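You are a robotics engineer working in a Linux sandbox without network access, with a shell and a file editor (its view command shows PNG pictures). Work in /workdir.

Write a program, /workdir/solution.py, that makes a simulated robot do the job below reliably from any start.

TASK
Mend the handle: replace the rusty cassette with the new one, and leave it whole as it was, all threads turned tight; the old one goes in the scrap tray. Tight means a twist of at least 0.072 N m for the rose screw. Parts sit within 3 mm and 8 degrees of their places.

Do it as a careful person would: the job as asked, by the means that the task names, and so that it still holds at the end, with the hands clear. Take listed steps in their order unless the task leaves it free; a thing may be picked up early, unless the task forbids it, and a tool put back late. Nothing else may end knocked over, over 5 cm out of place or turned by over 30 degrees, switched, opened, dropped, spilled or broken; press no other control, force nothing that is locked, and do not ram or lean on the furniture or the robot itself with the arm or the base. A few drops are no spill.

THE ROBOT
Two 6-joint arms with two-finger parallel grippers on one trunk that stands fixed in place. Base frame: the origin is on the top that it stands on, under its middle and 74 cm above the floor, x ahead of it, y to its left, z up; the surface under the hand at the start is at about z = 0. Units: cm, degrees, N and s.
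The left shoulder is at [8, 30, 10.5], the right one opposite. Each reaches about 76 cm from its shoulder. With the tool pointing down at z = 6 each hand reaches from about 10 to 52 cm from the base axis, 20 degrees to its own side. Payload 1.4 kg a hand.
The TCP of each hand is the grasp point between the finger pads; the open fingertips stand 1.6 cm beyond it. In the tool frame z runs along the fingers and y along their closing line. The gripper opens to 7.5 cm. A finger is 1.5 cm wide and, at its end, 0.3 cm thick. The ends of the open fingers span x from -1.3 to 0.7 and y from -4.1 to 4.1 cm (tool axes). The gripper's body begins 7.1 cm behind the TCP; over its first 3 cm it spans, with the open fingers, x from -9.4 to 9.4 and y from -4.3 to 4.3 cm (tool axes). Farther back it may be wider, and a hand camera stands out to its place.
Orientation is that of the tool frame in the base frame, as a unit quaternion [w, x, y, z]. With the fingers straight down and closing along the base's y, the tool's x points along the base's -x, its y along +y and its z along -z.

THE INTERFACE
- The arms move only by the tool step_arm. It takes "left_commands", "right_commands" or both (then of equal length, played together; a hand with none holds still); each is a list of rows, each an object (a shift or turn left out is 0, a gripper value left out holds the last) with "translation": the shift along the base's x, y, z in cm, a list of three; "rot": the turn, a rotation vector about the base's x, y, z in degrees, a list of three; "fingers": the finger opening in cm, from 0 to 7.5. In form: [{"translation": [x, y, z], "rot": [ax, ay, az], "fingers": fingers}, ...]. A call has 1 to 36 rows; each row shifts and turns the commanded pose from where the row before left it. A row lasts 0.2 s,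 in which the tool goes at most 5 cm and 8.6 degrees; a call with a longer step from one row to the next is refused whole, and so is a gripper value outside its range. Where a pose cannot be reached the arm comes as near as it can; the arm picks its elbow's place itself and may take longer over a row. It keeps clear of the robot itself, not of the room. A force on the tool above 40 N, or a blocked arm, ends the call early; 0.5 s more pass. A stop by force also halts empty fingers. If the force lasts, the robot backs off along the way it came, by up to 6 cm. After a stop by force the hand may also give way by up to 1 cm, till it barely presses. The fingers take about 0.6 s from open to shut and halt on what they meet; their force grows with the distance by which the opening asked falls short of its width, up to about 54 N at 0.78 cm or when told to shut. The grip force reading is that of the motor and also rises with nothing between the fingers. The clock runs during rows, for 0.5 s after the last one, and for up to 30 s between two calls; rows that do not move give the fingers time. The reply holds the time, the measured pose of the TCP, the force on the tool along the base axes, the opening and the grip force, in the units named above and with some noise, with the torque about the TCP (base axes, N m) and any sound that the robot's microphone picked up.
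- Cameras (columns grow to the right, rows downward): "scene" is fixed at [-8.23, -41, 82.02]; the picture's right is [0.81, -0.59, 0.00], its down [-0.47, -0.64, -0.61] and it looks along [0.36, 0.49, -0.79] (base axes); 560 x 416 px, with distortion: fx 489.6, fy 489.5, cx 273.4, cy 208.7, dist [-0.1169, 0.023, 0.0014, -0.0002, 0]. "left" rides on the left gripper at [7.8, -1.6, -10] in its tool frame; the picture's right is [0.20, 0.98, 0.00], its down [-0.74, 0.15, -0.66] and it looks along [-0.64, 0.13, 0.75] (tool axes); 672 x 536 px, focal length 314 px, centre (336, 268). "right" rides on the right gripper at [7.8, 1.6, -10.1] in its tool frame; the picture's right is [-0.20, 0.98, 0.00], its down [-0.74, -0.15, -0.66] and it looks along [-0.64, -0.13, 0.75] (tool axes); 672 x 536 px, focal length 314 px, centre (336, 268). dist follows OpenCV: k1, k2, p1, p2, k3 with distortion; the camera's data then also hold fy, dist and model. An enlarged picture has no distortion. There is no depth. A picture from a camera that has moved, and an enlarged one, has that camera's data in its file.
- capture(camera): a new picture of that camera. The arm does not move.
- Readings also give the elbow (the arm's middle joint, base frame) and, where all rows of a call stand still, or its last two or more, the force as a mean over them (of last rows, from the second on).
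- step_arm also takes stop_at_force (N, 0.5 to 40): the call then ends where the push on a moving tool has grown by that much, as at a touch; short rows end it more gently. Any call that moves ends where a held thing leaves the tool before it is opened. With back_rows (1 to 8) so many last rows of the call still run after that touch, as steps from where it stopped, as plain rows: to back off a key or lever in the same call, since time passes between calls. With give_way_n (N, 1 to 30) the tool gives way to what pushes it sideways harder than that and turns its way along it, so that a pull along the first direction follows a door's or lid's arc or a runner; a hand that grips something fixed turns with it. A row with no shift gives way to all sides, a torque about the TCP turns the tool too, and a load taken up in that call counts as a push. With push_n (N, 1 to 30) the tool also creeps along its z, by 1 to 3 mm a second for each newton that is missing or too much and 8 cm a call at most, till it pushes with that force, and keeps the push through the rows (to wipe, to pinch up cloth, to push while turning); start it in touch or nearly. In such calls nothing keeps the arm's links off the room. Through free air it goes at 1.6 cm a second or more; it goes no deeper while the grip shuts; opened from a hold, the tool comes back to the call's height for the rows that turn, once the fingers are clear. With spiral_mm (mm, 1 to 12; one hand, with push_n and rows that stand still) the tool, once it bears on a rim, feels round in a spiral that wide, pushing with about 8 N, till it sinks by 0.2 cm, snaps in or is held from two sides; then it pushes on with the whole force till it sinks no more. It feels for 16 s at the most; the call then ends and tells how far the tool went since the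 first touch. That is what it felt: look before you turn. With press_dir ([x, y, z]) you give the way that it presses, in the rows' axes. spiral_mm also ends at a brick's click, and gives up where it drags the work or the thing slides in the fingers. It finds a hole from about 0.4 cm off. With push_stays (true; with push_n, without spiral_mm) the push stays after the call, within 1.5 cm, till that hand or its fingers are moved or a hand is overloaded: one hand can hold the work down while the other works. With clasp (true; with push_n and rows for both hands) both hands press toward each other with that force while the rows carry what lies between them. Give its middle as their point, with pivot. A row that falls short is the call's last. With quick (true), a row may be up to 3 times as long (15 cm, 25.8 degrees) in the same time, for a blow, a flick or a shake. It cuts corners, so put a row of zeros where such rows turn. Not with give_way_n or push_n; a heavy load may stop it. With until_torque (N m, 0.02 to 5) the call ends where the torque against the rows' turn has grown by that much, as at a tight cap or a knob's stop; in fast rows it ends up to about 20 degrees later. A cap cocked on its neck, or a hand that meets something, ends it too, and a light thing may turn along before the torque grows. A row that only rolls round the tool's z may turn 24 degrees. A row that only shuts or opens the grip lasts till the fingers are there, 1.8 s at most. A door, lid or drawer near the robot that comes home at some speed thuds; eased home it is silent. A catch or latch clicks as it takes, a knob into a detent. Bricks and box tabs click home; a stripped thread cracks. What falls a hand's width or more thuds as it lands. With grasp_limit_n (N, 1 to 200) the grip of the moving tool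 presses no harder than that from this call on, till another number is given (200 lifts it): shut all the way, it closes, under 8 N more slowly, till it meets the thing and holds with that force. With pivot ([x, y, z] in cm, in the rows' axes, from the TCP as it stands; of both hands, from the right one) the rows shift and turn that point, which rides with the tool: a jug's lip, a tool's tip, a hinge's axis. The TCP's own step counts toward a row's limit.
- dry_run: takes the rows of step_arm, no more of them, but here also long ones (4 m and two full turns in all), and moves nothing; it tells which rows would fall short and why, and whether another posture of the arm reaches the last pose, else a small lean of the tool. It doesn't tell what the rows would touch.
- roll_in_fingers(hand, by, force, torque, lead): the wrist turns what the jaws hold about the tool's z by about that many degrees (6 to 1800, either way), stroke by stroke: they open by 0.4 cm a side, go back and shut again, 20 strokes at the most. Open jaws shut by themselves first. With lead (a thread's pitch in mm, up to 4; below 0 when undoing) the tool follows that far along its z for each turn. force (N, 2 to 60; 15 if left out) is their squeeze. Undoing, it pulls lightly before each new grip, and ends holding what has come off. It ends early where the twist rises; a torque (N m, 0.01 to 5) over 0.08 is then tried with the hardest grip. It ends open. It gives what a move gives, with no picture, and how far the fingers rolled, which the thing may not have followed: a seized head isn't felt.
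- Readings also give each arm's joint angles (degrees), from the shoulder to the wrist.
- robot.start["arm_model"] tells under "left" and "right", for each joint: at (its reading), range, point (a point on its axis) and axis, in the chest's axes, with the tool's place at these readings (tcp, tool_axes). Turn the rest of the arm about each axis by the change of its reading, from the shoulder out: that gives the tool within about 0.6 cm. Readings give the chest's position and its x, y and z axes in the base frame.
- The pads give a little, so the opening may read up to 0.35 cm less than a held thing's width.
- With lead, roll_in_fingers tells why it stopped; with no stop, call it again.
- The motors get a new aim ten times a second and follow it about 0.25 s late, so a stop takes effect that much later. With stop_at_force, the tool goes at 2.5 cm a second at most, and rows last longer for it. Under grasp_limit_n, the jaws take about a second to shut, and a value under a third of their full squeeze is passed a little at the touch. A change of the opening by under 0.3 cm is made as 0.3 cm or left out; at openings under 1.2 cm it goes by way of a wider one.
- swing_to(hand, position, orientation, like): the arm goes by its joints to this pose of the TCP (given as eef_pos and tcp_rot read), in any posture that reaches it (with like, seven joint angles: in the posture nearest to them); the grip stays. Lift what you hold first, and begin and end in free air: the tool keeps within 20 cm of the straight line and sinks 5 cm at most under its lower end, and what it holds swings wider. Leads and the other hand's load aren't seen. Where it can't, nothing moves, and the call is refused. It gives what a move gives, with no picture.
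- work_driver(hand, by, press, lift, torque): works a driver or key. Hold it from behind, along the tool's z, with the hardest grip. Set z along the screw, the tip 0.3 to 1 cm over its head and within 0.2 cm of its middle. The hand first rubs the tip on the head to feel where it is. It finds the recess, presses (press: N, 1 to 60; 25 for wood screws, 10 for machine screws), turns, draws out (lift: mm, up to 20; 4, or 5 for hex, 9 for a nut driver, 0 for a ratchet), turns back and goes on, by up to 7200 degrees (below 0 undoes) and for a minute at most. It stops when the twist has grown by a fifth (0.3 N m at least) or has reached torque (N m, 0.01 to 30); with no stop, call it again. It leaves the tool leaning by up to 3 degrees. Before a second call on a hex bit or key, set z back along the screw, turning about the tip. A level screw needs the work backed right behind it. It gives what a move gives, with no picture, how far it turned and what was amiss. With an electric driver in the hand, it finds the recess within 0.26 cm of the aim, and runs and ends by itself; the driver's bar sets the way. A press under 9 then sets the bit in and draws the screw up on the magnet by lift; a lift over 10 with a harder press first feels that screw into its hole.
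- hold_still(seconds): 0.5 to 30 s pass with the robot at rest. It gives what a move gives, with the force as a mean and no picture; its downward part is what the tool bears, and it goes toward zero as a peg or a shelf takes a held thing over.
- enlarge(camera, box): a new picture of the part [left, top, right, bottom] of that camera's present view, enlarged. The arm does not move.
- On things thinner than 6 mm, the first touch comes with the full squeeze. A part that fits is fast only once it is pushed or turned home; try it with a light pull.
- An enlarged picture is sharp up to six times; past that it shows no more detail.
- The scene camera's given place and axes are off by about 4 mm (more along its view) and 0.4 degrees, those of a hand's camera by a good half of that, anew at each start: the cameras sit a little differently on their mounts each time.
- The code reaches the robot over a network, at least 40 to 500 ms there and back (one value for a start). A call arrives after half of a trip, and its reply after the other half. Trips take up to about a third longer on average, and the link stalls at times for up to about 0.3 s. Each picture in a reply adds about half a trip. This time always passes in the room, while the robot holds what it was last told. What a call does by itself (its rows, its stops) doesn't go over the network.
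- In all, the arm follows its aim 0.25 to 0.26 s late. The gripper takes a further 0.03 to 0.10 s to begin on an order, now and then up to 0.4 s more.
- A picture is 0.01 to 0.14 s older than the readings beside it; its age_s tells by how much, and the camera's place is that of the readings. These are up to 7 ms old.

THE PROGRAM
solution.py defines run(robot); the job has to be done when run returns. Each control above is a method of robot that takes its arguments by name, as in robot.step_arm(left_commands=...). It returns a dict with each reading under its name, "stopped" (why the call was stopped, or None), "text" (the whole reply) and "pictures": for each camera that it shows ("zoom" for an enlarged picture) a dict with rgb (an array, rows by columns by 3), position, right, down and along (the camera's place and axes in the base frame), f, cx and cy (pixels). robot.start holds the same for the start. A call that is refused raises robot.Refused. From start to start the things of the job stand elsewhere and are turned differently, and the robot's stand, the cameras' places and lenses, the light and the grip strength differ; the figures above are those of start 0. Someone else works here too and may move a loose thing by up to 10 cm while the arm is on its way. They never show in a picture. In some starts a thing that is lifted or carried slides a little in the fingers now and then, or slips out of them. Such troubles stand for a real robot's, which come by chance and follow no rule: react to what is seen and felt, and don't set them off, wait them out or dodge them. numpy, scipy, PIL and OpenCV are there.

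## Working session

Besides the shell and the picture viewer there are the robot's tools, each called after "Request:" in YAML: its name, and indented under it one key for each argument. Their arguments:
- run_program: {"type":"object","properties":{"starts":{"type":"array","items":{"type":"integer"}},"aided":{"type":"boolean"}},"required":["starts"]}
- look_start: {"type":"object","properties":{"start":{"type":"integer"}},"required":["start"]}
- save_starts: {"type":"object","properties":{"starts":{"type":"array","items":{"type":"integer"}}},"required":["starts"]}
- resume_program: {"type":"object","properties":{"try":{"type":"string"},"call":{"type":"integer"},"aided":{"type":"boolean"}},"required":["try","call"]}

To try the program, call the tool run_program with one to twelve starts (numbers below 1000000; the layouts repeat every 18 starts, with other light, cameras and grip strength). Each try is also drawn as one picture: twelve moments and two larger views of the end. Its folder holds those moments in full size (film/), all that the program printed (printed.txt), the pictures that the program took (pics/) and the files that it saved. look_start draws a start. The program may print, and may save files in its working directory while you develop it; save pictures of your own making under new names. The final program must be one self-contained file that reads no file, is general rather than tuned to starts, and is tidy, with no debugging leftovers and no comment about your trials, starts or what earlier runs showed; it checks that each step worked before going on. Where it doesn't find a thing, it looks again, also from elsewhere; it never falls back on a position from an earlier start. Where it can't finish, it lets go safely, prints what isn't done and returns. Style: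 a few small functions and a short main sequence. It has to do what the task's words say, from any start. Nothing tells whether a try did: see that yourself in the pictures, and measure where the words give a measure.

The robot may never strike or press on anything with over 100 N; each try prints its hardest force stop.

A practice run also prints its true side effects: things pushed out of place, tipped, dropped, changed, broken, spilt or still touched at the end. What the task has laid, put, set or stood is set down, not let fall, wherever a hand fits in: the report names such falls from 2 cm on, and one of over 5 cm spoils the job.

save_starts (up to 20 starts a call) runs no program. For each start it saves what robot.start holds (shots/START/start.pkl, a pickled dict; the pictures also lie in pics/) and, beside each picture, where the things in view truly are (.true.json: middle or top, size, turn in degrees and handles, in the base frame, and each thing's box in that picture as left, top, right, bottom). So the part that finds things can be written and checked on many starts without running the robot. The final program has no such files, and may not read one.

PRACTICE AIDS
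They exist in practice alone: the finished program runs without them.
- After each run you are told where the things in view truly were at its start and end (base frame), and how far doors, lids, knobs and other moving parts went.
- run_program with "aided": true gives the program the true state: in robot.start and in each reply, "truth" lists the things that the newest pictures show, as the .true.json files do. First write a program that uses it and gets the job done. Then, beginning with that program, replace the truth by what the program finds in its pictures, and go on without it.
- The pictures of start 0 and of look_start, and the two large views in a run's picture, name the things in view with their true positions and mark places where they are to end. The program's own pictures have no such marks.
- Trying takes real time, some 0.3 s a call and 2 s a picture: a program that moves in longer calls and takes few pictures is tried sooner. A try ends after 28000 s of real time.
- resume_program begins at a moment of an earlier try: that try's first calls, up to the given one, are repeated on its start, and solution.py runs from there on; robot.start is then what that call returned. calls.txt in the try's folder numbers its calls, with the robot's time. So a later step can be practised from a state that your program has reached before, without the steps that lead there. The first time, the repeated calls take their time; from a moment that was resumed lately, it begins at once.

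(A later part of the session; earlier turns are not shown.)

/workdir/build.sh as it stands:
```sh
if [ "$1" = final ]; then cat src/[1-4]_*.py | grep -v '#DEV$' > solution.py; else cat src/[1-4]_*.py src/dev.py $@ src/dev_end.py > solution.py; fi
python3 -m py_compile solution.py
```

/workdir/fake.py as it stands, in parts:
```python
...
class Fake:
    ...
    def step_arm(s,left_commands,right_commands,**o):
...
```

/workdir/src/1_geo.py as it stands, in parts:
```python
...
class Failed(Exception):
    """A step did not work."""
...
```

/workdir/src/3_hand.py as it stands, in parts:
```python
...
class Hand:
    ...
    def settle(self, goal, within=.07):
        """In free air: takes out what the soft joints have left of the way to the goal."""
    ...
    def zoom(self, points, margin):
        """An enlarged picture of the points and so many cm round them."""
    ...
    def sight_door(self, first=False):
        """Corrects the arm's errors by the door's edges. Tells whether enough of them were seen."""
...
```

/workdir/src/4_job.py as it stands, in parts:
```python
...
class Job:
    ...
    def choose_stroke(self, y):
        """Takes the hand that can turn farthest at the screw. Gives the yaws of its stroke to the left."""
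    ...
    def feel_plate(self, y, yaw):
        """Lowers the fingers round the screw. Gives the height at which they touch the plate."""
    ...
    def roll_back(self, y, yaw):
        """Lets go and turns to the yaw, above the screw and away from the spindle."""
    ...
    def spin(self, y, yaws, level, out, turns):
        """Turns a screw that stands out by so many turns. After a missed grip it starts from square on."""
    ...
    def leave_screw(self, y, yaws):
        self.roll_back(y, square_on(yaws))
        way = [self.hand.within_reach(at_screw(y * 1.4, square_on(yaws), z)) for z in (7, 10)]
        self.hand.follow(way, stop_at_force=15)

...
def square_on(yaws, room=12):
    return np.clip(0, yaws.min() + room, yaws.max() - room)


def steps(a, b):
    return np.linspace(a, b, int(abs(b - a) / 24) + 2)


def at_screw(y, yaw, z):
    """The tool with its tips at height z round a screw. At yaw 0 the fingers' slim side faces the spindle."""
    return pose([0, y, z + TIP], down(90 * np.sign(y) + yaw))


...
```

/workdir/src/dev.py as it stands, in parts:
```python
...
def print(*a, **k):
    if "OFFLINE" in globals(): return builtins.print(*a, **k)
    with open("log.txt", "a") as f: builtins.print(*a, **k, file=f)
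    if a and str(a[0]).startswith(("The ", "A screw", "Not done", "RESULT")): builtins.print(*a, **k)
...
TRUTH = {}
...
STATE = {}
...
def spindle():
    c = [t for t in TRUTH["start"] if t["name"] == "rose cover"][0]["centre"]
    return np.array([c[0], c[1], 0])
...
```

```bash
cd /workdir && cat src/dev.py src/dev_end.py; cat r.py; cat src/1_geo.py
```

```text
import pickle, copy, time
np.set_printoptions(precision=2, suppress=True, linewidth=200)
import builtins
def print(*a, **k):
    if "OFFLINE" in globals(): return builtins.print(*a, **k)
    with open("log.txt", "a") as f: builtins.print(*a, **k, file=f)
    if a and str(a[0]).startswith(("The ", "A screw", "Not done", "RESULT")): builtins.print(*a, **k)
DUMPS = [0]
TRUTH = {}
def dump(name, hand, view, **more):
    DUMPS[0] += 1
    v = dict(view.__dict__); v["log"] = cv2.imencode(".png", np.rint(np.exp(view.log) - 8).clip(0, 255).astype(np.uint8))[1]
    v = {k: x for k, x in v.items() if k in ("T", "f", "centre", "size", "log", "mount")}
    pickle.dump(dict(view=v, tool=hand.tool, side=hand.side, width=hand.width, origin=hand.origin, error=hand.error, truth=TRUTH.get("now"), **more), open(f"d{DUMPS[0]:03d}_{name}.pkl", "wb"))
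class Spy:
    def __init__(s, robot): s.r = robot; s.start = pickle.load(open(f'/workdir/runs/{RESUME[0]}/start.pkl', 'rb')) if RESUME else robot.start; pickle.dump(dict(s.start), open('start.pkl', 'wb')); s.Refused = robot.Refused; s.n = 0; TRUTH["start"] = robot.start.get("truth")
    def __getattr__(s, name):
        def call(**k):
            r = getattr(s.r, name)(**k); s.n += 1
            if "truth" in r and r.get("pictures"): TRUTH["now"] = r["truth"]; TRUTH.setdefault("last", {t["name"]: t for t in TRUTH["start"] or []}).update({t["name"]: t for t in r["truth"]})
            if r.get("heard"): print("   HEARD", r["heard"], "at", r.get("time_s"))
            if "time_s" in r: TRUTH["t"] = r["time_s"]
            TRUTH["n"] = s.n
            return r
        return call
def true_things(word):
    return [(t["centre"], t["yaw"], t.get("tilt")) for t in TRUTH.get("now") or [] if word in t["name"] and "centre" in t]
STATE = {}
NAMES = {"lever": "door lever", "cover": "rose cover", "plate": "rose plate", "tray": "scrap tray"}
def spindle():
    c = [t for t in TRUTH["start"] if t["name"] == "rose cover"][0]["centre"]
    return np.array([c[0], c[1], 0])
def true_pose(name, truth=None):
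    for t in truth or TRUTH.get("now") or []:
        if t["name"] == NAMES.get(name, name) and "centre" in t:
            T = flat(*(np.r_[t["centre"][:2], t["foot_top_z"][0]] - spindle()), t["yaw"] + (0 if name == "tray" else 90))
            return T @ pose([0, -4.93, 0]) if name == "lever" else T
EXPERIMENT = None
RESUME = None   # (run folder, step)
def _checkpoints():
    depth, count = [0], [0]
    def wrap_(f):
        def g(job, *a, **k):
            if depth[0]: return f(job, *a, **k)
            count[0] += 1
            if RESUME and count[0] == 1:
                wides = {h.side: h.wide for h in job.hands}
                s = pickle.load(open(f"/workdir/runs/{RESUME[0]}/step{RESUME[1]:02d}.pkl", "rb"))
                for h, d in zip(job.hands, s["hands"]): h.__dict__.update(d)
                for p, T in zip(job.parts + [job.tray], s["parts"]): p.T = T
                job.__dict__.update(s["job"]); job.hand = None if s["hand"] is None else job.hands[s["hand"]]
                TRUTH.update(s["truth"]); job.robot.n = TRUTH["n"]
                for h in job.hands: h.wide = wides[h.side]
            if RESUME and count[0] < RESUME[1]: return
            pickle.dump(dict(hands=[{k: v for k, v in h.__dict__.items() if k not in ("robot", "reply")} | {"wide": None} for h in job.hands], parts=[p.T for p in job.parts + [job.tray]], truth=TRUTH,
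                job={k: v for k, v in job.__dict__.items() if k in ("origin", "held")}, hand=None if job.hand is None else job.hands.index(job.hand)), open(f"step{count[0]:02d}.pkl", "wb"))
            print(f"=== STEP {count[0]} {getattr(f, 'n', f.__name__)} after call {TRUTH.get('n')} t {TRUTH.get('t')}")
            depth[0] += 1
            if RESUME and count[0] > RESUME[-1]: raise SystemError
            try: return (EXPERIMENT or f)(job, *a, **k)
            finally: depth[0] -= 1
        return g
    for n in ("survey", "find", "bring", "undo", "tighten", "mount_plate"): setattr(Job, n, wrap_(getattr(Job, n)))
def report(job, part, view, T, found):
    true = true_pose(part.name) if TRUTH.get("start") else None
    dump("wide" if T is None else "held" if job.held is not None and part is not job.tray else "locate", job.hand, view, part=part.name, T=T, found=found, true=true)
    if T is None: return
    show = lambda A: None if A is None else f"{A[:3, 3]} {yaw_of(A):.0f}"
    print("   see", part.name, show(T), "->", None if found is None else f"{(found - T)[:3, 3]} {rotvec(found[:3, :3] @ T[:3, :3].T).round(1)}", np.round(getattr(part, "share", 0), 2),
          "| err", None if found is None or true is None else f"{(found - true)[:3, 3].round(1)} {wrap(yaw_of(found) - yaw_of(true), part.period):.0f}", true_things(NAMES.get(part.name, part.name)) if found is None else "")
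def screws(hand, note, pic=False):
    if not TRUTH.get("start"): return
    hand.zoom([0, 0, 5.5], 3.5)
    S = spindle()
    print(f"{note:14s}", [((np.array(t["centre"]) - S).round(2).tolist(), t["tilt"], t["foot_top_z"][0]) + ((t["yaw"],) if "screw" not in t["name"] or pic else ()) for t in TRUTH["now"] if t["name"] in ("rose screw", "rose plate", "new cassette")], hand.force)
_checkpoints()
_run = run
def run(robot):
    try: _run(robot); print("RESULT ended", TRUTH["t"])
    except Failed as e: print("RESULT failed", e, TRUTH["t"])
    except Exception as e:
        import traceback
        print(traceback.format_exc()); print("RESULT CRASH", repr(e)[:100], TRUTH.get("t"))
RESUME=("094_start269",14)
"""Replace the rusty spring cassette of a door handle.

Lever and cover are pulled off, the screws are undone with the fingertips and travel in the rose
plate, the cassettes are swapped, and all is put back. Units are cm, degrees and N. Poses are 4x4
matrices in the door's frame: the base's axes, with the origin on the table under the spindle.
"""
from contextlib import suppress
from dataclasses import dataclass
from itertools import chain, groupby, islice

import cv2
import numpy as np
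from numpy.linalg import inv, norm
from scipy import ndimage
from scipy.optimize import least_squares
from scipy.spatial.transform import Rotation

DOOR_TOP, PLATE_TOP, SPINDLE_TOP = 3.5, 5.3, 8.5
DOOR = np.array([[-7, -6, DOOR_TOP], [7, -6, DOOR_TOP], [7, 15, DOOR_TOP], [-7, 15, DOOR_TOP]])
SCREWS = (1.8, -1.8)        # their places along y
PITCH, THREAD = .08, 6.6    # a screw's rise a turn, and its turns from tight to loose
TIGHT_TOP, LOOSE_TOP = 5.7, 6.2   # the height of a screw's top
TIP = 1.6                   # from the TCP to the fingertips
TIGHT = 0.072               # N m


class Failed(Exception):
    """A step did not work."""


class Stuck(Failed):
    """A part does not come off."""


class Askew(Exception):
    """The plate's screws do not meet their threads."""


# ---------------------------------------------------------------- geometry

def rot(vector):
    return cv2.Rodrigues(np.radians(np.asarray(vector, float)))[0]


def rotvec(R):
    return np.degrees(cv2.Rodrigues(R)[0].ravel())


def pose(p=(0, 0, 0), R=np.eye(3)):
    T = np.eye(4)
    T[:3, :3], T[:3, 3] = R, p
    return T


def flat(x, y, z, yaw=0):
    return pose([x, y, z], rot([0, 0, yaw]))


def nudge(x):
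    return pose(x[:3], rot(x[3:6]))


def about(point, vector):
    R = rot(vector)
    return pose(point - R @ point, R)


def raised(T, dz):
    return pose([0, 0, dz]) @ T


def down(yaw, lean=0):
    """Fingers down, the camera looking toward yaw, and the fingers leaning that way."""
    return rot([0, 0, yaw]) @ rot([0, -lean, 0]) @ np.diag([-1.0, 1, -1])


def apply(T, points):
    return np.asarray(points, float) @ T[:3, :3].T + T[:3, 3]


def unit(v):
    return v / np.maximum(norm(v, axis=-1, keepdims=True), 1e-9)


def wrap(angle, period=360):
    return (angle + period / 2) % period - period / 2


def heading(v):
    return np.degrees(np.arctan2(v[1], v[0]))


def yaw_of(T):
    return heading(T[:, 1]) - 90


def tilt_of(T):
    return np.degrees(np.arccos(np.clip(T[2, 2], -1, 1)))


def grid(*axes):
    return np.stack(np.meshgrid(*axes, indexing="ij"), -1).reshape(-1, len(axes))


def outside(points, x0, x1, y0, y1):
    """How far the points lie outside a rectangle, seen from above."""
    x, y = points[..., 0], points[..., 1]
    return np.hypot(x - np.clip(x, x0, x1), y - np.clip(y, y0, y1))
```

```bash
cd /workdir && grep -n "STEP\|SCREW" runs/099_start296/log.txt; awk '/=== STEP 7/,0' runs/099_start296/log.txt | cut -c1-200 | tail -32; sed -n 190,200p runs/099_start296/calls.txt | cut -c1-250; cat solution.py
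```

```text
1:=== STEP 1 survey after call None t None
11:=== STEP 2 find after call 20 t 40.5
14:=== STEP 3 find after call 25 t 44.8
17:=== STEP 4 bring after call 31 t 55.7
31:=== STEP 5 bring after call 55 t 100.0
44:=== STEP 6 tries after call 76 t 132.8
45:SCREW 1.8 right -88.0 80.0 132.8 call 76
75:  | back [-0.09 -0.01 -0.02] [0.7 1.6 0.3]=== STEP 7 tries after call 145 t 321.4
76:SCREW -1.8 left -80.0 88.0 327.4 call 146
109:SCREW -1.8 left -80.0 88.0 512.0 call 213
124:SCREW -1.8 left -80.0 88.0 561.4 call 238
SCREW -1.8 left -80.0 88.0 512.0 call 213
   door left 3 of 3 1.1 [ 0.07  0.03 -0.01] [ 0.05 -0.14  0.07]
   stop: stopped in row 4 (left hand): the force on the tool changed by as much as was as [-0.03 -1.75  7.07]
   touch [ 0.4 -0.3 -0.5] [-0.03 -1.75  7.07]
   stop: stopped in row 4 (left hand): the force on the tool changed by as much as was as [ 0.04 -1.81  7.13]
   touch [-0.2  1.5 -0.5] [ 0.04 -1.81  7.13]
   stop: stopped in row 5 (left hand): the force on the tool changed by as much as was as [ 0.07 -1.76  7.12]
   touch [ 0.8 -1.3  0.8] [ 0.07 -1.76  7.12]
  | back [-0.01  0.02 -0.23] [ 0.7 -0.3  0.7]   door left 2 of 2 1.5 [ 0.03  0.09 -0.05] [0.1  0.03 0.07]
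     [-0.09 -0.01 -0.02] 5.52 [ 0.6 -0.3 -0.4] -0.01 0.0 538.9
  | back [-0.17  0.   -0.05] [ 1.  -1.7 -0.6]   door left 2 of 2 2.2 [-0.02 -0.03  0.01] [-0.03  0.01 -0.04]
     [ 0.11  0.05 -0.  ] 5.52 [-0.8  2.  -0.1] -0.01 0.0 550.3
  | back [ 0.06 -0.02 -0.01] [ 0.7 -2.1  0.9]   door left 2 of 2 0.2 [ 0.01  0.01 -0.  ] [ 0.01 -0.   -0.  ]
     [ 0.01  0.05 -0.03] 5.52 [ 0.3 -0.1  0. ] 0.0 0.0 557.6
A screw: the fingers have lost the screw.
SCREW -1.8 left -80.0 88.0 561.4 call 238
   door left 3 of 3 0.3 [0.03 0.   0.02] [ 0.   -0.09  0.03]
   stop: stopped in row 5 (left hand): the force on the tool changed by as much as was as [-0.04 -1.73  7.1 ]
   touch [-1.2  0.5  0. ] [-0.04 -1.73  7.1 ]
   stop: stopped in row 3 (left hand): the force on the tool changed by as much as was as [ 0.01 -1.85  7.12]
   touch [0.4 0.5 0.9] [ 0.01 -1.85  7.12]
   stop: stopped in row 4 (left hand): the force on the tool changed by as much as was as [-0.   -1.85  7.12]
   touch [-0.2  0.3  0. ] [-0.   -1.85  7.12]
  | back [-0.05  0.03 -0.15] [-0.4  0.4 -0.2]   door left 2 of 2 0.9 [ 0.04  0.06 -0.03] [0.07 0.02 0.07]
     [ 0.06 -0.   -0.06] 5.52 [ 1.3 -1.1 -1.2] -0.01 0.0 589.3
  | back [-0.1   0.08 -0.07] [-0.2 -0.3 -0.4]   door left 2 of 2 3.1 [ 0.03 -0.    0.  ] [-0.01 -0.04  0.02]
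     [ 0.01  0.02 -0.02] 5.52 [-1.   1.9 -0.4] 0.03 0.0 600.6
  | back [ 0.11  0.07 -0.12] [ 0.6 -1.2  0.6]   door left 2 of 2 5.8 [-0.05 -0.01  0.01] [-0.01  0.03 -0.05]
     [-0.07  0.02  0.18] 5.52 [-0.8  2.2 -0.5] -0.04 0.0 613.3
A screw: the fingers have lost the screw.
Not done, as a screw could not be turned: undo the second screw, lift off the plate, scrap the rusty cassette, fit the new cassette, fit the plate, tighten the first screw, tighten the second screw, p
RESULT ended 626.7
190 454.9 s step_arm
191 458.2 s step_arm
192 461.9 s step_arm
193 465.5 s step_arm
194 469.2 s step_arm
195 472.8 s step_arm
196 476.5 s step_arm
197 480.0 s step_arm
198 483.7 s step_arm
199 487.0 s step_arm
200 487.4 s capture
import numpy as np
def run(robot):
    def see(note):
        r = robot.enlarge(camera="left", box=[220, 170, 470, 370])
        print(note, [(t["centre"], t["tilt"], t["yaw"], t["foot_top_z"]) for t in r["truth"] if t["name"] in ("rose screw", "rose plate")])
    def step(rows):
        r = robot.step_arm(left_commands=rows); print("  ", r["left_eef_pos"], r["left_grip_width"], r["left_force"], r.get("heard"))
    see("held")
    step([{"fingers": 1.45}]); see("opened")
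    step([{"translation": [0, 0, .8]}, {}]); see("up")
```

```bash
cd /workdir && awk '/=== STEP 7/,0' runs/099_start295/log.txt | cut -c1-200 | tail -32; grep -n "STEP\|SCREW" runs/099_start295/log.txt; ls runs/099_start296 | head -50
```

```text
  | back [ 0.1   0.07 -0.01] [0.  0.3 0.1]     [-0.06  0.09  0.04] 5.66 [-1.4 -0.5 -0.3] -0.03 0.78 459.8
  | back [0.08 0.07 0.01] [-0.5 -0.3 -0.7]     [ 0.03  0.24 -0.  ] 5.66 [-1.4 -0.8 -1.4] -0.02 0.78 464.9
  | back [ 0.    0.14 -0.09] [-0.6 -0.6 -0.3]     [ 0.23  0.19 -0.06] 5.66 [-0.5 -1.9  0.1] 0.02 0.0 469.9
  | back [ 0.23  0.1  -0.13] [ 0.2  1.  -0.6]   door right 3 of 3 0.2 [ 0.   -0.   -0.01] [-0.01 -0.01 -0.02]
     [-0.06  0.07  0.07] 5.66 [-0.4 -1.3 -0.1] 0.0 0.0 477.2
  | back [-0.15  0.13  0.1 ] [-0.5 -1.2  0.5]   door NOT SEEN right 3
     [ 0.08 -0.03  0.  ] 5.66 [-1.7 -1.4 -1.1] -0.03 0.0 486.6
A screw: the fingers have lost the screw.
SCREW -1.8 right 16.0 88.0 489.8 call 242
   door right 3 of 3 1.2 [-0.05  0.05  0.01] [0.09 0.05 0.07]
   stop: stopped in row 7 (right hand): the force on the tool changed by as much as was a [-0.03 -1.84  6.99]
   touch [-0.3 -0.1 -0.1] [-0.03 -1.84  6.99]
  | back [-0.01 -0.01  0.07] [-0.1 -0.2  0.9]   door right 3 of 3 3.1 [ 0.06 -0.08  0.07] [-0.09 -0.13 -0.18]
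     [-0.07  0.08 -0.  ] 5.39 [-0.6 -0.2  0.7] 0.02 0.0 509.3
  | back [-0.03 -0.   -0.11] [ 0.2  0.4 -0.1]   door right 3 of 3 1.3 [ 0.02 -0.02 -0.  ] [-0.03 -0.03 -0.04]
     [ 0.05 -0.02  0.02] 5.39 [-1.2 -0.7 -0.2] -0.01 0.0 517.6
  | back [-0.02 -0.15 -0.05] [-0.2  0.4 -0.2]   door right 3 of 3 0.1 [ 0.  0. -0.] [-0.   -0.01 -0.01]
     [0.08 0.17 0.04] 5.39 [-1.3 -0.4  0.6] -0.02 0.0 523.9
A screw: the fingers have lost the screw.
SCREW -1.8 right 16.0 88.0 527.3 call 267
   door right 3 of 3 0.5 [-0.04  0.02  0.  ] [0.03 0.05 0.02]
   stop: stopped in row 7 (right hand): the force on the tool changed by as much as was a [ 0.03 -1.79  6.97]
   touch [-0.3 -0.6 -0.2] [ 0.03 -1.79  6.97]
  | back [-0.05 -0.11 -0.09] [0.8 0.9 0.6]   door right 3 of 3 3.0 [ 0.06 -0.09  0.04] [-0.13 -0.13 -0.15]
     [0.06 0.04 0.07] 5.37 [-0.8 -0.5  0.5] -0.02 0.0 548.8
  | back [-0.04 -0.1  -0.02] [ 1.5  0.3 -0.1]   door right 3 of 3 0.8 [0.02 0.   0.01] [ 0.   -0.02 -0.04]
     [0.15 0.12 0.03] 5.37 [-1.4 -0.4 -0.7] 0.01 0.0 557.1
  | back [ 0.04  0.09 -0.05] [-0.7  0.2  0.2]   door right 3 of 3 0.9 [-0.02  0.    0.01] [ 0.01  0.02 -0.01]
     [ 0.1  -0.01  0.04] 5.37 [1.1 0.3 0.3] -0.03 0.0 564.4
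A screw: the fingers have lost the screw.
Not done, as a screw could not be turned: undo the second screw, lift off the plate, scrap the rusty cassette, fit the new cassette, fit the plate, tighten the first screw, tighten the second screw, p
RESULT ended 575.3
1:=== STEP 1 survey after call None t None
11:=== STEP 2 find after call 20 t 32.6
14:=== STEP 3 find after call 25 t 36.2
17:=== STEP 4 bring after call 31 t 45.0
31:=== STEP 5 bring after call 54 t 79.8
45:=== STEP 6 tries after call 76 t 106.8
46:SCREW 1.8 right -88.0 72.0 106.8 call 76
73:  | back [-0.01 -0.01  0.1 ] [0.6 0.3 0.4]=== STEP 7 tries after call 136 t 258.1
74:SCREW -1.8 right 16.0 88.0 258.1 call 136
122:SCREW -1.8 right 16.0 88.0 489.8 call 242
133:SCREW -1.8 right 16.0 88.0 527.3 call 267
calls.txt
d001_tip.pkl
d002_tip.pkl
d003_tip.pkl
d004_tip.pkl
d005_wide.pkl
d006_locate.pkl
d007_nodoor.pkl
d008_wide.pkl
d009_locate.pkl
d010_locate.pkl
d011_held.pkl
d012_locate.pkl
d013_locate.pkl
d014_held.pkl
d015_locate.pkl
d016_nodoor.pkl
d017_nodoor.pkl
film
film.png
log.txt
pics
printed.txt
solution.py
start.pkl
step01.pkl
step02.pkl
step03.pkl
step04.pkl
step05.pkl
step06.pkl
step07.pkl
```

```bash
cd /workdir && sed -n 76,108p runs/099_start296/log.txt | cut -c1-200; echo; sed -n 108,121p runs/099_start295/log.txt | cut -c1-160; grep -i "grip\|strength" runs/099_start296/printed.txt | head
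```

```text
SCREW -1.8 left -80.0 88.0 327.4 call 146
   door left 3 of 3 3.4 [-0.    0.15 -0.33] [ 0.13  0.14 -0.02]
   stop: stopped in row 3 (left hand): the force on the tool changed by as much as was as [-0.13 -1.64  7.13]
   touch [ 0.9 -1.7  1.3] [-0.13 -1.64  7.13]
   stop: stopped in row 6 (left hand): the force on the tool changed by as much as was as [-0.03 -1.69  7.09]
   touch [ 0.3 -1.6  2.1] [-0.03 -1.69  7.09]
   stop: stopped in row 4 (left hand): the force on the tool changed by as much as was as [-0.05 -1.7   7.1 ]
   touch [ 0.1 -0.2  0.6] [-0.05 -1.7   7.1 ]
  | back [-0.03  0.01 -0.12] [ 0.5 -1.6 -0.3]   door NOT SEEN left 1
     [-0.21  0.01  0.03] 5.5 [-2.1  2.8 -0.1] 0.0 0.73 356.1
  | back [ 0.08 -0.04  0.04] [ 0.1 -0.8 -0.7]   door left 3 of 3 3.7 [ 0.11  0.12 -0.12] [-0.02 -0.01  0.09]
     [-0.25  0.01  0.11] 5.53 [-0.6  0.9 -0.3] 0.01 0.73 366.6
  | back [-0.04  0.   -0.03] [ 0.  -0.8 -0.1]     [-0.13 -0.    0.05] 5.56 [ 0.   0.9 -1.1] 0.0 0.73 373.9
  | back [-0.09 -0.05  0.04] [ 0.3 -1.   0.9]     [-0.11 -0.07  0.03] 5.6 [-0.3  1.6  0.2] -0.02 0.76 381.1
  | back [-0.14 -0.12 -0.06] [-0.3 -1.2 -0.1]     [-0.16 -0.08  0.05] 5.64 [ 1.3 -2.2  1.2] 0.02 0.73 388.3
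  | back [-0.06 -0.06  0.01] [ 0.4 -1.5 -1. ]     [-0.18 -0.04  0.01] 5.67 [-2.4  3.2  0.3] 0.0 0.73 395.5
  | back [-0.07 -0.03 -0.03] [ 1.1 -2.4  0.4]     [-0.14 -0.03  0.03] 5.71 [-0.2  0.5 -0.1] 0.0 0.73 402.7
  | back [-0.04 -0.02 -0.09] [-0.4 -1.1  0.6]     [-0.11 -0.01  0.04] 5.75 [ 0.5 -1.6  1.9] -0.01 0.73 409.9
  | back [-0.1  -0.05  0.05] [-1.  -0.5  0.1]     [-0.1  -0.06  0.05] 5.79 [ 2.  -1.4  0.7] 0.03 0.73 417.2
  | back [-0.16 -0.06  0.09] [-0.1  0.4 -0.7]     [-0.09 -0.07  0.06] 5.8 [ 1.6 -2.   2.3] -0.07 0.73 424.6
  | back [-0.15 -0.04  0.02] [-0.2 -0.9 -0.2]     [-0.09 -0.08  0.03] 5.8 [ 0.8 -0.7 -0.7] 0.02 0.76 431.9
  | back [-0.1  -0.08  0.02] [ 0.2 -0.5 -0.2]     [-0.11 -0.06  0.11] 5.8 [ 1.5 -0.4  1.2] -0.03 0.73 439.3
  | back [-0.02 -0.1   0.1 ] [ 0.5 -0.7  0.1]     [-0.13 -0.02  0.12] 5.8 [-1.5  0.6 -0.2] -0.02 0.73 446.5
  | back [-0.05 -0.18 -0.01] [-0.2 -1.6 -0.1]     [-0.1   0.04  0.1 ] 5.8 [-0.8 -1.1  0.5] -0.02 0.76 454.9
  | back [-0.05  0.02  0.03] [ 1.  -2.1  1.9]     [-0.11  0.03  0.08] 5.8 [0.4 0.2 0.4] 0.01 0.76 461.9
  | back [-0.13 -0.01  0.09] [ 0.  -0.2  0.6]     [-0.02  0.03  0.16] 5.8 [-0.2  0.6 -1.1] 0.03 0.76 469.2
  | back [-0.07  0.01  0.01] [-0.1  0.5 -0.7]     [0.01 0.01 0.04] 5.8 [ 0.6 -1.2  0.6] -0.01 0.76 476.5
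  | back [0.01 0.02 0.04] [ 0.  -0.7  0.3]     [-0.04 -0.01  0.03] 5.8 [ 1.4 -1.4  0.2] 0.02 0.0 483.7
  | back [-0.01  0.07  0.07] [ 0.3 -1.5  0.2]   door NOT SEEN left 1
     [ 0.   -0.14 -0.03] 5.8 [ 1.2 -1.5  1.1] -0.04 0.0 495.2
  | back [-0.11 -0.03 -0.16] [ 1.1 -0.9 -0.1]   door left 2 of 2 1.1 [ 0.03  0.07 -0.06] [0.09 0.04 0.05]
     [ 0.01 -0.01  0.01] 5.8 [ 0.2  0.3 -1.3] 0.0 0.0 508.0
A screw: the fingers have lost the screw.

  | back [-0.06  0.16 -0.01] [-1.   0.2 -0.4]     [-0.19  0.1   0.07] 5.66 [-1.8 -0.1 -1.3] -0.01 0.78 429.2
  | back [0.03 0.24 0.01] [ 0.  -0.1  0.9]     [-0.11  0.06  0.02] 5.66 [-1.5 -0.5  1.7] -0.03 0.78 435.2
  | back [-0.04  0.03 -0.15] [1.3 1.  1. ]     [-0.06  0.06 -0.01] 5.66 [-1.   0.1 -0.1] 0.01 0.78 440.2
  | back [ 0.03  0.05 -0.08] [-1.  -0.9 -0.4]     [-0.1   0.12  0.  ] 5.66 [1.5 0.  1.2] -0.01 0.78 445.1
  | back [ 0.    0.11 -0.03] [ 0.4  0.7 -0.6]     [-0.01  0.03  0.08] 5.66 [1.3 0.8 1.7] -0.03 0.78 450.1
  | back [-0.05 -0.01 -0.06] [-0.4 -0.4  0.4]     [-0.04  0.06  0.07] 5.66 [-1.3  0.4 -0.1] -0.01 0.78 455.0
  | back [ 0.1   0.07 -0.01] [0.  0.3 0.1]     [-0.06  0.09  0.04] 5.66 [-1.4 -0.5 -0.3] -0.03 0.78 459.8
  | back [0.08 0.07 0.01] [-0.5 -0.3 -0.7]     [ 0.03  0.24 -0.  ] 5.66 [-1.4 -0.8 -1.4] -0.02 0.78 464.9
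  | back [ 0.    0.14 -0.09] [-0.6 -0.6 -0.3]     [ 0.23  0.19 -0.06] 5.66 [-0.5 -1.9  0.1] 0.02 0.0 469.9
  | back [ 0.23  0.1  -0.13] [ 0.2  1.  -0.6]   door right 3 of 3 0.2 [ 0.   -0.   -0.01] [-0.01 -0.01 -0.02]
     [-0.06  0.07  0.07] 5.66 [-0.4 -1.3 -0.1] 0.0 0.0 477.2
  | back [-0.15  0.13  0.1 ] [-0.5 -1.2  0.5]   door NOT SEEN right 3
     [ 0.08 -0.03  0.  ] 5.66 [-1.7 -1.4 -1.1] -0.03 0.0 486.6
A screw: the fingers have lost the screw.
```

```bash
cd /workdir && cat > solution.py <<'EOF'
import numpy as np
def run(robot):
    def see(note):
        r = robot.enlarge(camera="left", box=[220, 170, 470, 370])
        print(note, [(t["centre"], t["tilt"], t["foot_top_z"]) for t in r["truth"] if t["name"] in ("rose screw",)])
    def step(rows, **k):
        r = robot.step_arm(left_commands=rows, right_commands=[{}] * len(rows), **k); print("  ", r["left_eef_pos"], r["left_grip_width"], r["left_force"], r.get("heard"))
    step([{"fingers": 1.45}, {"translation": [0, -.09, .8]}, {}], quick=True); see("up")
    step([{"translation": [0, -.63, 0], "rot": [0, 0, -24]}], quick=True); see("out")
    step([{"rot": [0, 0, -24]}] * 6, quick=True); see("round")
    step([{"translation": [0, .72, 0]}], quick=True); see("in")
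EOF
```

```text
(no output)
```

Request:
resume_program:
  try: "099_start296"
  call: 196
  aided: true

```text
start 296: the program ran to its end; ended at 485 s after 8 calls; force stops 0; side effects: none; picture: runs/102_start296/film.png
truly, at the start (base frame, cm): new cassette middle [29.6, -14.8, 0.5], turned 86.0 degrees; rose cover middle [28.0, -2.5, 4.8], turned -90.0 degrees; door lever middle [28.0, 2.4, 8.1], turned -90.0 degrees; handle scrap top [40.9, 28.2, 0.4], turned -97.0 degrees; scrap tray middle [40.9, 28.2, 1.1], turned -97.0 degrees; cross screwdriver middle [20.7, 29.5, 1.5], turned -122.0 degrees; door handle leaflet middle [61.0, 2.5, 13.3], turned -98.0 degrees
truly, at the end (base frame, cm): new cassette middle [29.6, -14.8, 0.5], turned 86.0 degrees; rose plate middle [28.0, -2.5, 4.9], turned -87.0 degrees; rose screw middle [28.0, -0.7, 4.7], turned -17.0 degrees; rose screw middle [40.0, -3.7, 0.3], turned 90.0 degrees; rose cover middle [24.1, 4.6, 4.8], turned -90.0 degrees; door lever middle [22.4, -5.6, 2.8], turned -90.0 degrees; rusty cassette middle [28.0, -2.5, 4.0], turned -88.0 degrees; door handle leaflet middle [61.0, 2.5, 13.3], turned -98.0 degrees; scrap tray middle [40.9, 28.2, 1.1], turned -97.0 degrees; cross screwdriver middle [20.7, 29.5, 1.5], turned -122.0 degrees
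   [28.28, -4.91, 8.83] 1.46 [0.5, 0.7, 0.7] None
up [([28.0, -0.7, 4.7], 0, [3.3, 6.2]), ([40.0, -3.7, 0.3], 84, [-0.4, 1.1])]
   [28.37, -5.49, 8.92] 1.46 [-0.9, 2.1, -1.2] None
out [([28.0, -0.7, 4.7], 0, [3.3, 6.2]), ([40.0, -3.7, 0.3], 84, [-0.4, 1.1])]
   [28.32, -5.49, 8.75] 1.46 [1.1, -1.2, 0.6] None
round [([28.0, -0.7, 4.7], 0, [3.3, 6.2]), ([40.0, -3.7, 0.3], 84, [-0.4, 1.1])]
   [28.28, -5.08, 8.78] 1.46 [-0.4, -2.8, 1.2] None
in [([28.0, -0.7, 4.7], 0, [3.3, 6.2]), ([40.0, -3.7, 0.3], 84, [-0.4, 1.1])]
```

```bash
cd /workdir && cat > fl.sh <<'EOF'
# usage: sh fl.sh 'body'
cat > solution.py <<EOF2
import numpy as np
SIDE = "${2:-left}"
def run(robot):
    def see(note):
        r = robot.enlarge(camera=SIDE, box=[220, 170, 470, 370])
        print(note, [(t["centre"], t["tilt"], t["foot_top_z"]) for t in r["truth"] if t["name"] in ("rose screw",)])
    def step(rows, **k):
        c = {s + "_commands": rows if s == SIDE else [{}] * len(rows) for s in ("left", "right")}
        r = robot.step_arm(**c, **k); print("  ", r["time_s"], r[SIDE + "_eef_pos"], r[SIDE + "_grip_width"], r[SIDE + "_force"], r.get("heard"))
    $1
EOF2
EOF
sh fl.sh 'step([{"fingers": 1.45}, {}, {}, {"translation": [0, -.09, .8]}, {}], quick=True); see("up")'
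```

```text
(no output)
```

Request:
resume_program:
  try: "099_start296"
  call: 196
  aided: true

```text
start 296: the program ran to its end; ended at 479 s after 2 calls; force stops 0; side effects: none; picture: runs/103_start296/film.png
truly, at the start (base frame, cm): new cassette middle [29.6, -14.8, 0.5], turned 86.0 degrees; rose cover middle [28.0, -2.5, 4.8], turned -90.0 degrees; door lever middle [28.0, 2.4, 8.1], turned -90.0 degrees; handle scrap top [40.9, 28.2, 0.4], turned -97.0 degrees; scrap tray middle [40.9, 28.2, 1.1], turned -97.0 degrees; cross screwdriver middle [20.7, 29.5, 1.5], turned -122.0 degrees; door handle leaflet middle [61.0, 2.5, 13.3], turned -98.0 degrees
truly, at the end (base frame, cm): new cassette middle [29.6, -14.8, 0.5], turned 86.0 degrees; rose plate middle [28.0, -2.5, 4.9], turned -87.0 degrees; rose screw middle [28.0, -0.7, 4.7], turned -17.0 degrees; rose screw middle [40.0, -3.7, 0.3], turned 90.0 degrees; rose cover middle [24.1, 4.6, 4.8], turned -90.0 degrees; door lever middle [22.4, -5.6, 2.8], turned -90.0 degrees; rusty cassette middle [28.0, -2.5, 4.0], turned -88.0 degrees; handle scrap top [40.9, 28.2, 0.4], turned -97.0 degrees; door handle leaflet middle [61.0, 2.5, 13.3], turned -98.0 degrees; scrap tray middle [40.9, 28.2, 1.1], turned -97.0 degrees; cross screwdriver middle [20.7, 29.5, 1.5], turned -122.0 degrees
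   478.6 [28.29, -4.93, 8.81] 1.46 [0.4, 0.8, 0.7] None
up [([28.0, -0.7, 4.7], 0, [3.3, 6.2]), ([40.0, -3.7, 0.3], 84, [-0.4, 1.1])]
```

```bash
cd /workdir && sh fl.sh 'step([{"fingers": 1.45}]); see("open")'
```

```text
(no output)
```

Request:
resume_program:
  try: "099_start296"
  call: 196
  aided: true

```text
start 296: the program ran to its end; ended at 478 s after 2 calls; force stops 0; side effects: none; picture: runs/104_start296/film.png
truly, at the start (base frame, cm): new cassette middle [29.6, -14.8, 0.5], turned 86.0 degrees; rose cover middle [28.0, -2.5, 4.8], turned -90.0 degrees; door lever middle [28.0, 2.4, 8.1], turned -90.0 degrees; handle scrap top [40.9, 28.2, 0.4], turned -97.0 degrees; scrap tray middle [40.9, 28.2, 1.1], turned -97.0 degrees; cross screwdriver middle [20.7, 29.5, 1.5], turned -122.0 degrees; door handle leaflet middle [61.0, 2.5, 13.3], turned -98.0 degrees
truly, at the end (base frame, cm): new cassette middle [29.6, -14.8, 0.5], turned 86.0 degrees; rose plate middle [28.0, -2.5, 4.9], turned -87.0 degrees; rose screw middle [28.0, -0.7, 4.7], turned -17.0 degrees; rose screw middle [40.0, -3.7, 0.3], turned 90.0 degrees; rose cover middle [24.1, 4.6, 4.8], turned -90.0 degrees; door lever middle [22.4, -5.6, 2.8], turned -90.0 degrees; rusty cassette middle [28.0, -2.5, 4.0], turned -88.0 degrees; handle scrap top [40.9, 28.2, 0.4], turned -97.0 degrees; door handle leaflet middle [61.0, 2.5, 13.3], turned -98.0 degrees; scrap tray middle [40.9, 28.2, 1.1], turned -97.0 degrees; cross screwdriver middle [20.7, 29.5, 1.5], turned -122.0 degrees
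   477.8 [28.36, -4.89, 8.0] 1.46 [1.3, -0.7, 1.0] None
open [([28.0, -0.7, 4.7], 0, [3.3, 6.2]), ([40.0, -3.7, 0.3], 84, [-0.4, 1.1])]
```

```bash
cd /workdir && cat > x13.py <<'EOF'
def true_screw(hand, y):
    hand.zoom([0, y, 5.5], 3.5)
    S = spindle()
    for t in TRUTH["now"]:
        c = np.array(t["centre"]) - S if "centre" in t else None
        if t["name"] == "rose screw" and norm(c[:2] - [0, y]) < .9 and c[2] > 4:
            return t["tilt"], t["foot_top_z"][0], t["yaw"], c[:2].round(1).tolist()
VARIANTS = {"A": (0, 0, 999, 25), "B": (.25, 0, 999, 25), "C": (0, .72, 999, 25), "D": (.25, .72, 999, 25), "E": (.25, 0, 40, 25)}
def bench_stroke(job, y, yaws, z, name):
    hand = job.hand
    press, opening, half, pace = VARIANTS[name]
    if half < 99:
        mid = square_on(yaws, min(half, np.ptp(yaws) / 2))
        yaws = steps(max(mid - half, yaws[0]), min(mid + half, yaws[-1]))
    if job.sighted != yaws[0]:
        job.roll_back(y, yaws[0])
        hand.sight_door()
        hand.settle(at_screw(y, yaws[0], ABOVE_SCREW))
        job.sighted = yaws[0]
    rows = hand.rows([at_screw(y, yaws[0], z)], .8) + [{}, {"fingers": opening}]
    turn = [at_screw(y, yaw, z - press) for yaw in yaws[1:]]
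    hand.step(rows + hand.rows(turn, turn=pace) + [{}], quick=True)
    off, width = (hand.tool - at_screw(y, 0, z))[:3, 3], hand.width
    held = true_screw(hand, y)
    job.roll_back(y, yaws[0])
    free = true_screw(hand, y)
    print("\nBENCH", name, y, int(np.ptp(yaws)), off, width, "held", held, "free", free)
    return free
def EXPERIMENT(job, *a, **k):
    STATE["n"] = STATE.get("n", 0) + 1
    n = STATE["n"]
    if n <= 5: return ORIG[n](job, *a, **k)
    if n > 7: raise Failed("bench done")
    y = a[0]
    yaws = job.choose_stroke(y)
    level = job.feel_plate(y, square_on(yaws))
    print("\nBENCH start", y, job.hand.side, yaws[0], yaws[-1], true_screw(job.hand, y))
    job.spin(y, yaws, level, 0, 5.4)
    print("\nBENCH spun", true_screw(job.hand, y))
    job.sighted = None
    for i in range(int(1.8 * 360 / np.ptp(yaws)) + 1):
        if bench_stroke(job, y, yaws, level + .3, "A") is None: break
    else:
        first = int(abs(job.origin[0]) * 100) % 5
        for name in ("ABCDE" * 2)[first:first + 5]:
            if any(bench_stroke(job, y, yaws, level + .3, name) is None for _ in range(4)): break
    job.leave_screw(y, yaws)
ORIG = {1: Job.survey, 2: Job.find, 3: Job.find, 4: Job.bring, 5: Job.bring}
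EOF
sh build.sh x13.py
```

```text
(no output)
```

Request:
run_program:
  starts: [296]
  aided: true

```text
start 296: the program ran to its end; ended at 834 s after 393 calls; force stops 0; side effects: none; picture: runs/105_start296/film.png
truly, at the start (base frame, cm): new cassette middle [29.6, -14.8, 0.5], turned 86.0 degrees; rose cover middle [28.0, -2.5, 4.8], turned -90.0 degrees; door lever middle [28.0, 2.4, 8.1], turned -90.0 degrees; handle scrap top [40.9, 28.2, 0.4], turned -97.0 degrees; scrap tray middle [40.9, 28.2, 1.1], turned -97.0 degrees; cross screwdriver middle [20.7, 29.5, 1.5], turned -122.0 degrees; door handle leaflet middle [61.0, 2.5, 13.3], turned -98.0 degrees
truly, at the end (base frame, cm): new cassette middle [29.6, -14.8, 0.5], turned 86.0 degrees; rose plate middle [28.0, -2.5, 4.9], turned -90.0 degrees; rose screw middle [28.0, -0.7, 4.7], turned 170.0 degrees; rose screw middle [28.0, -4.3, 4.7], turned 46.0 degrees; rose cover middle [24.0, 4.4, 4.8], turned -90.0 degrees; door lever middle [22.6, -5.5, 2.8], turned -91.0 degrees; rusty cassette middle [28.0, -2.5, 4.0], turned -90.0 degrees; handle scrap top [40.9, 28.2, 0.4], turned -97.0 degrees; cross screwdriver middle [20.7, 29.5, 1.5], turned -122.0 degrees; scrap tray middle [40.9, 28.2, 1.1], turned -97.0 degrees
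Not done, as bench done: lift off the plate, scrap the rusty cassette, fit the new cassette, fit the plate, tighten the first screw, tighten the second screw, press on the cover, press on the lever.
RESULT ended 834.0
```

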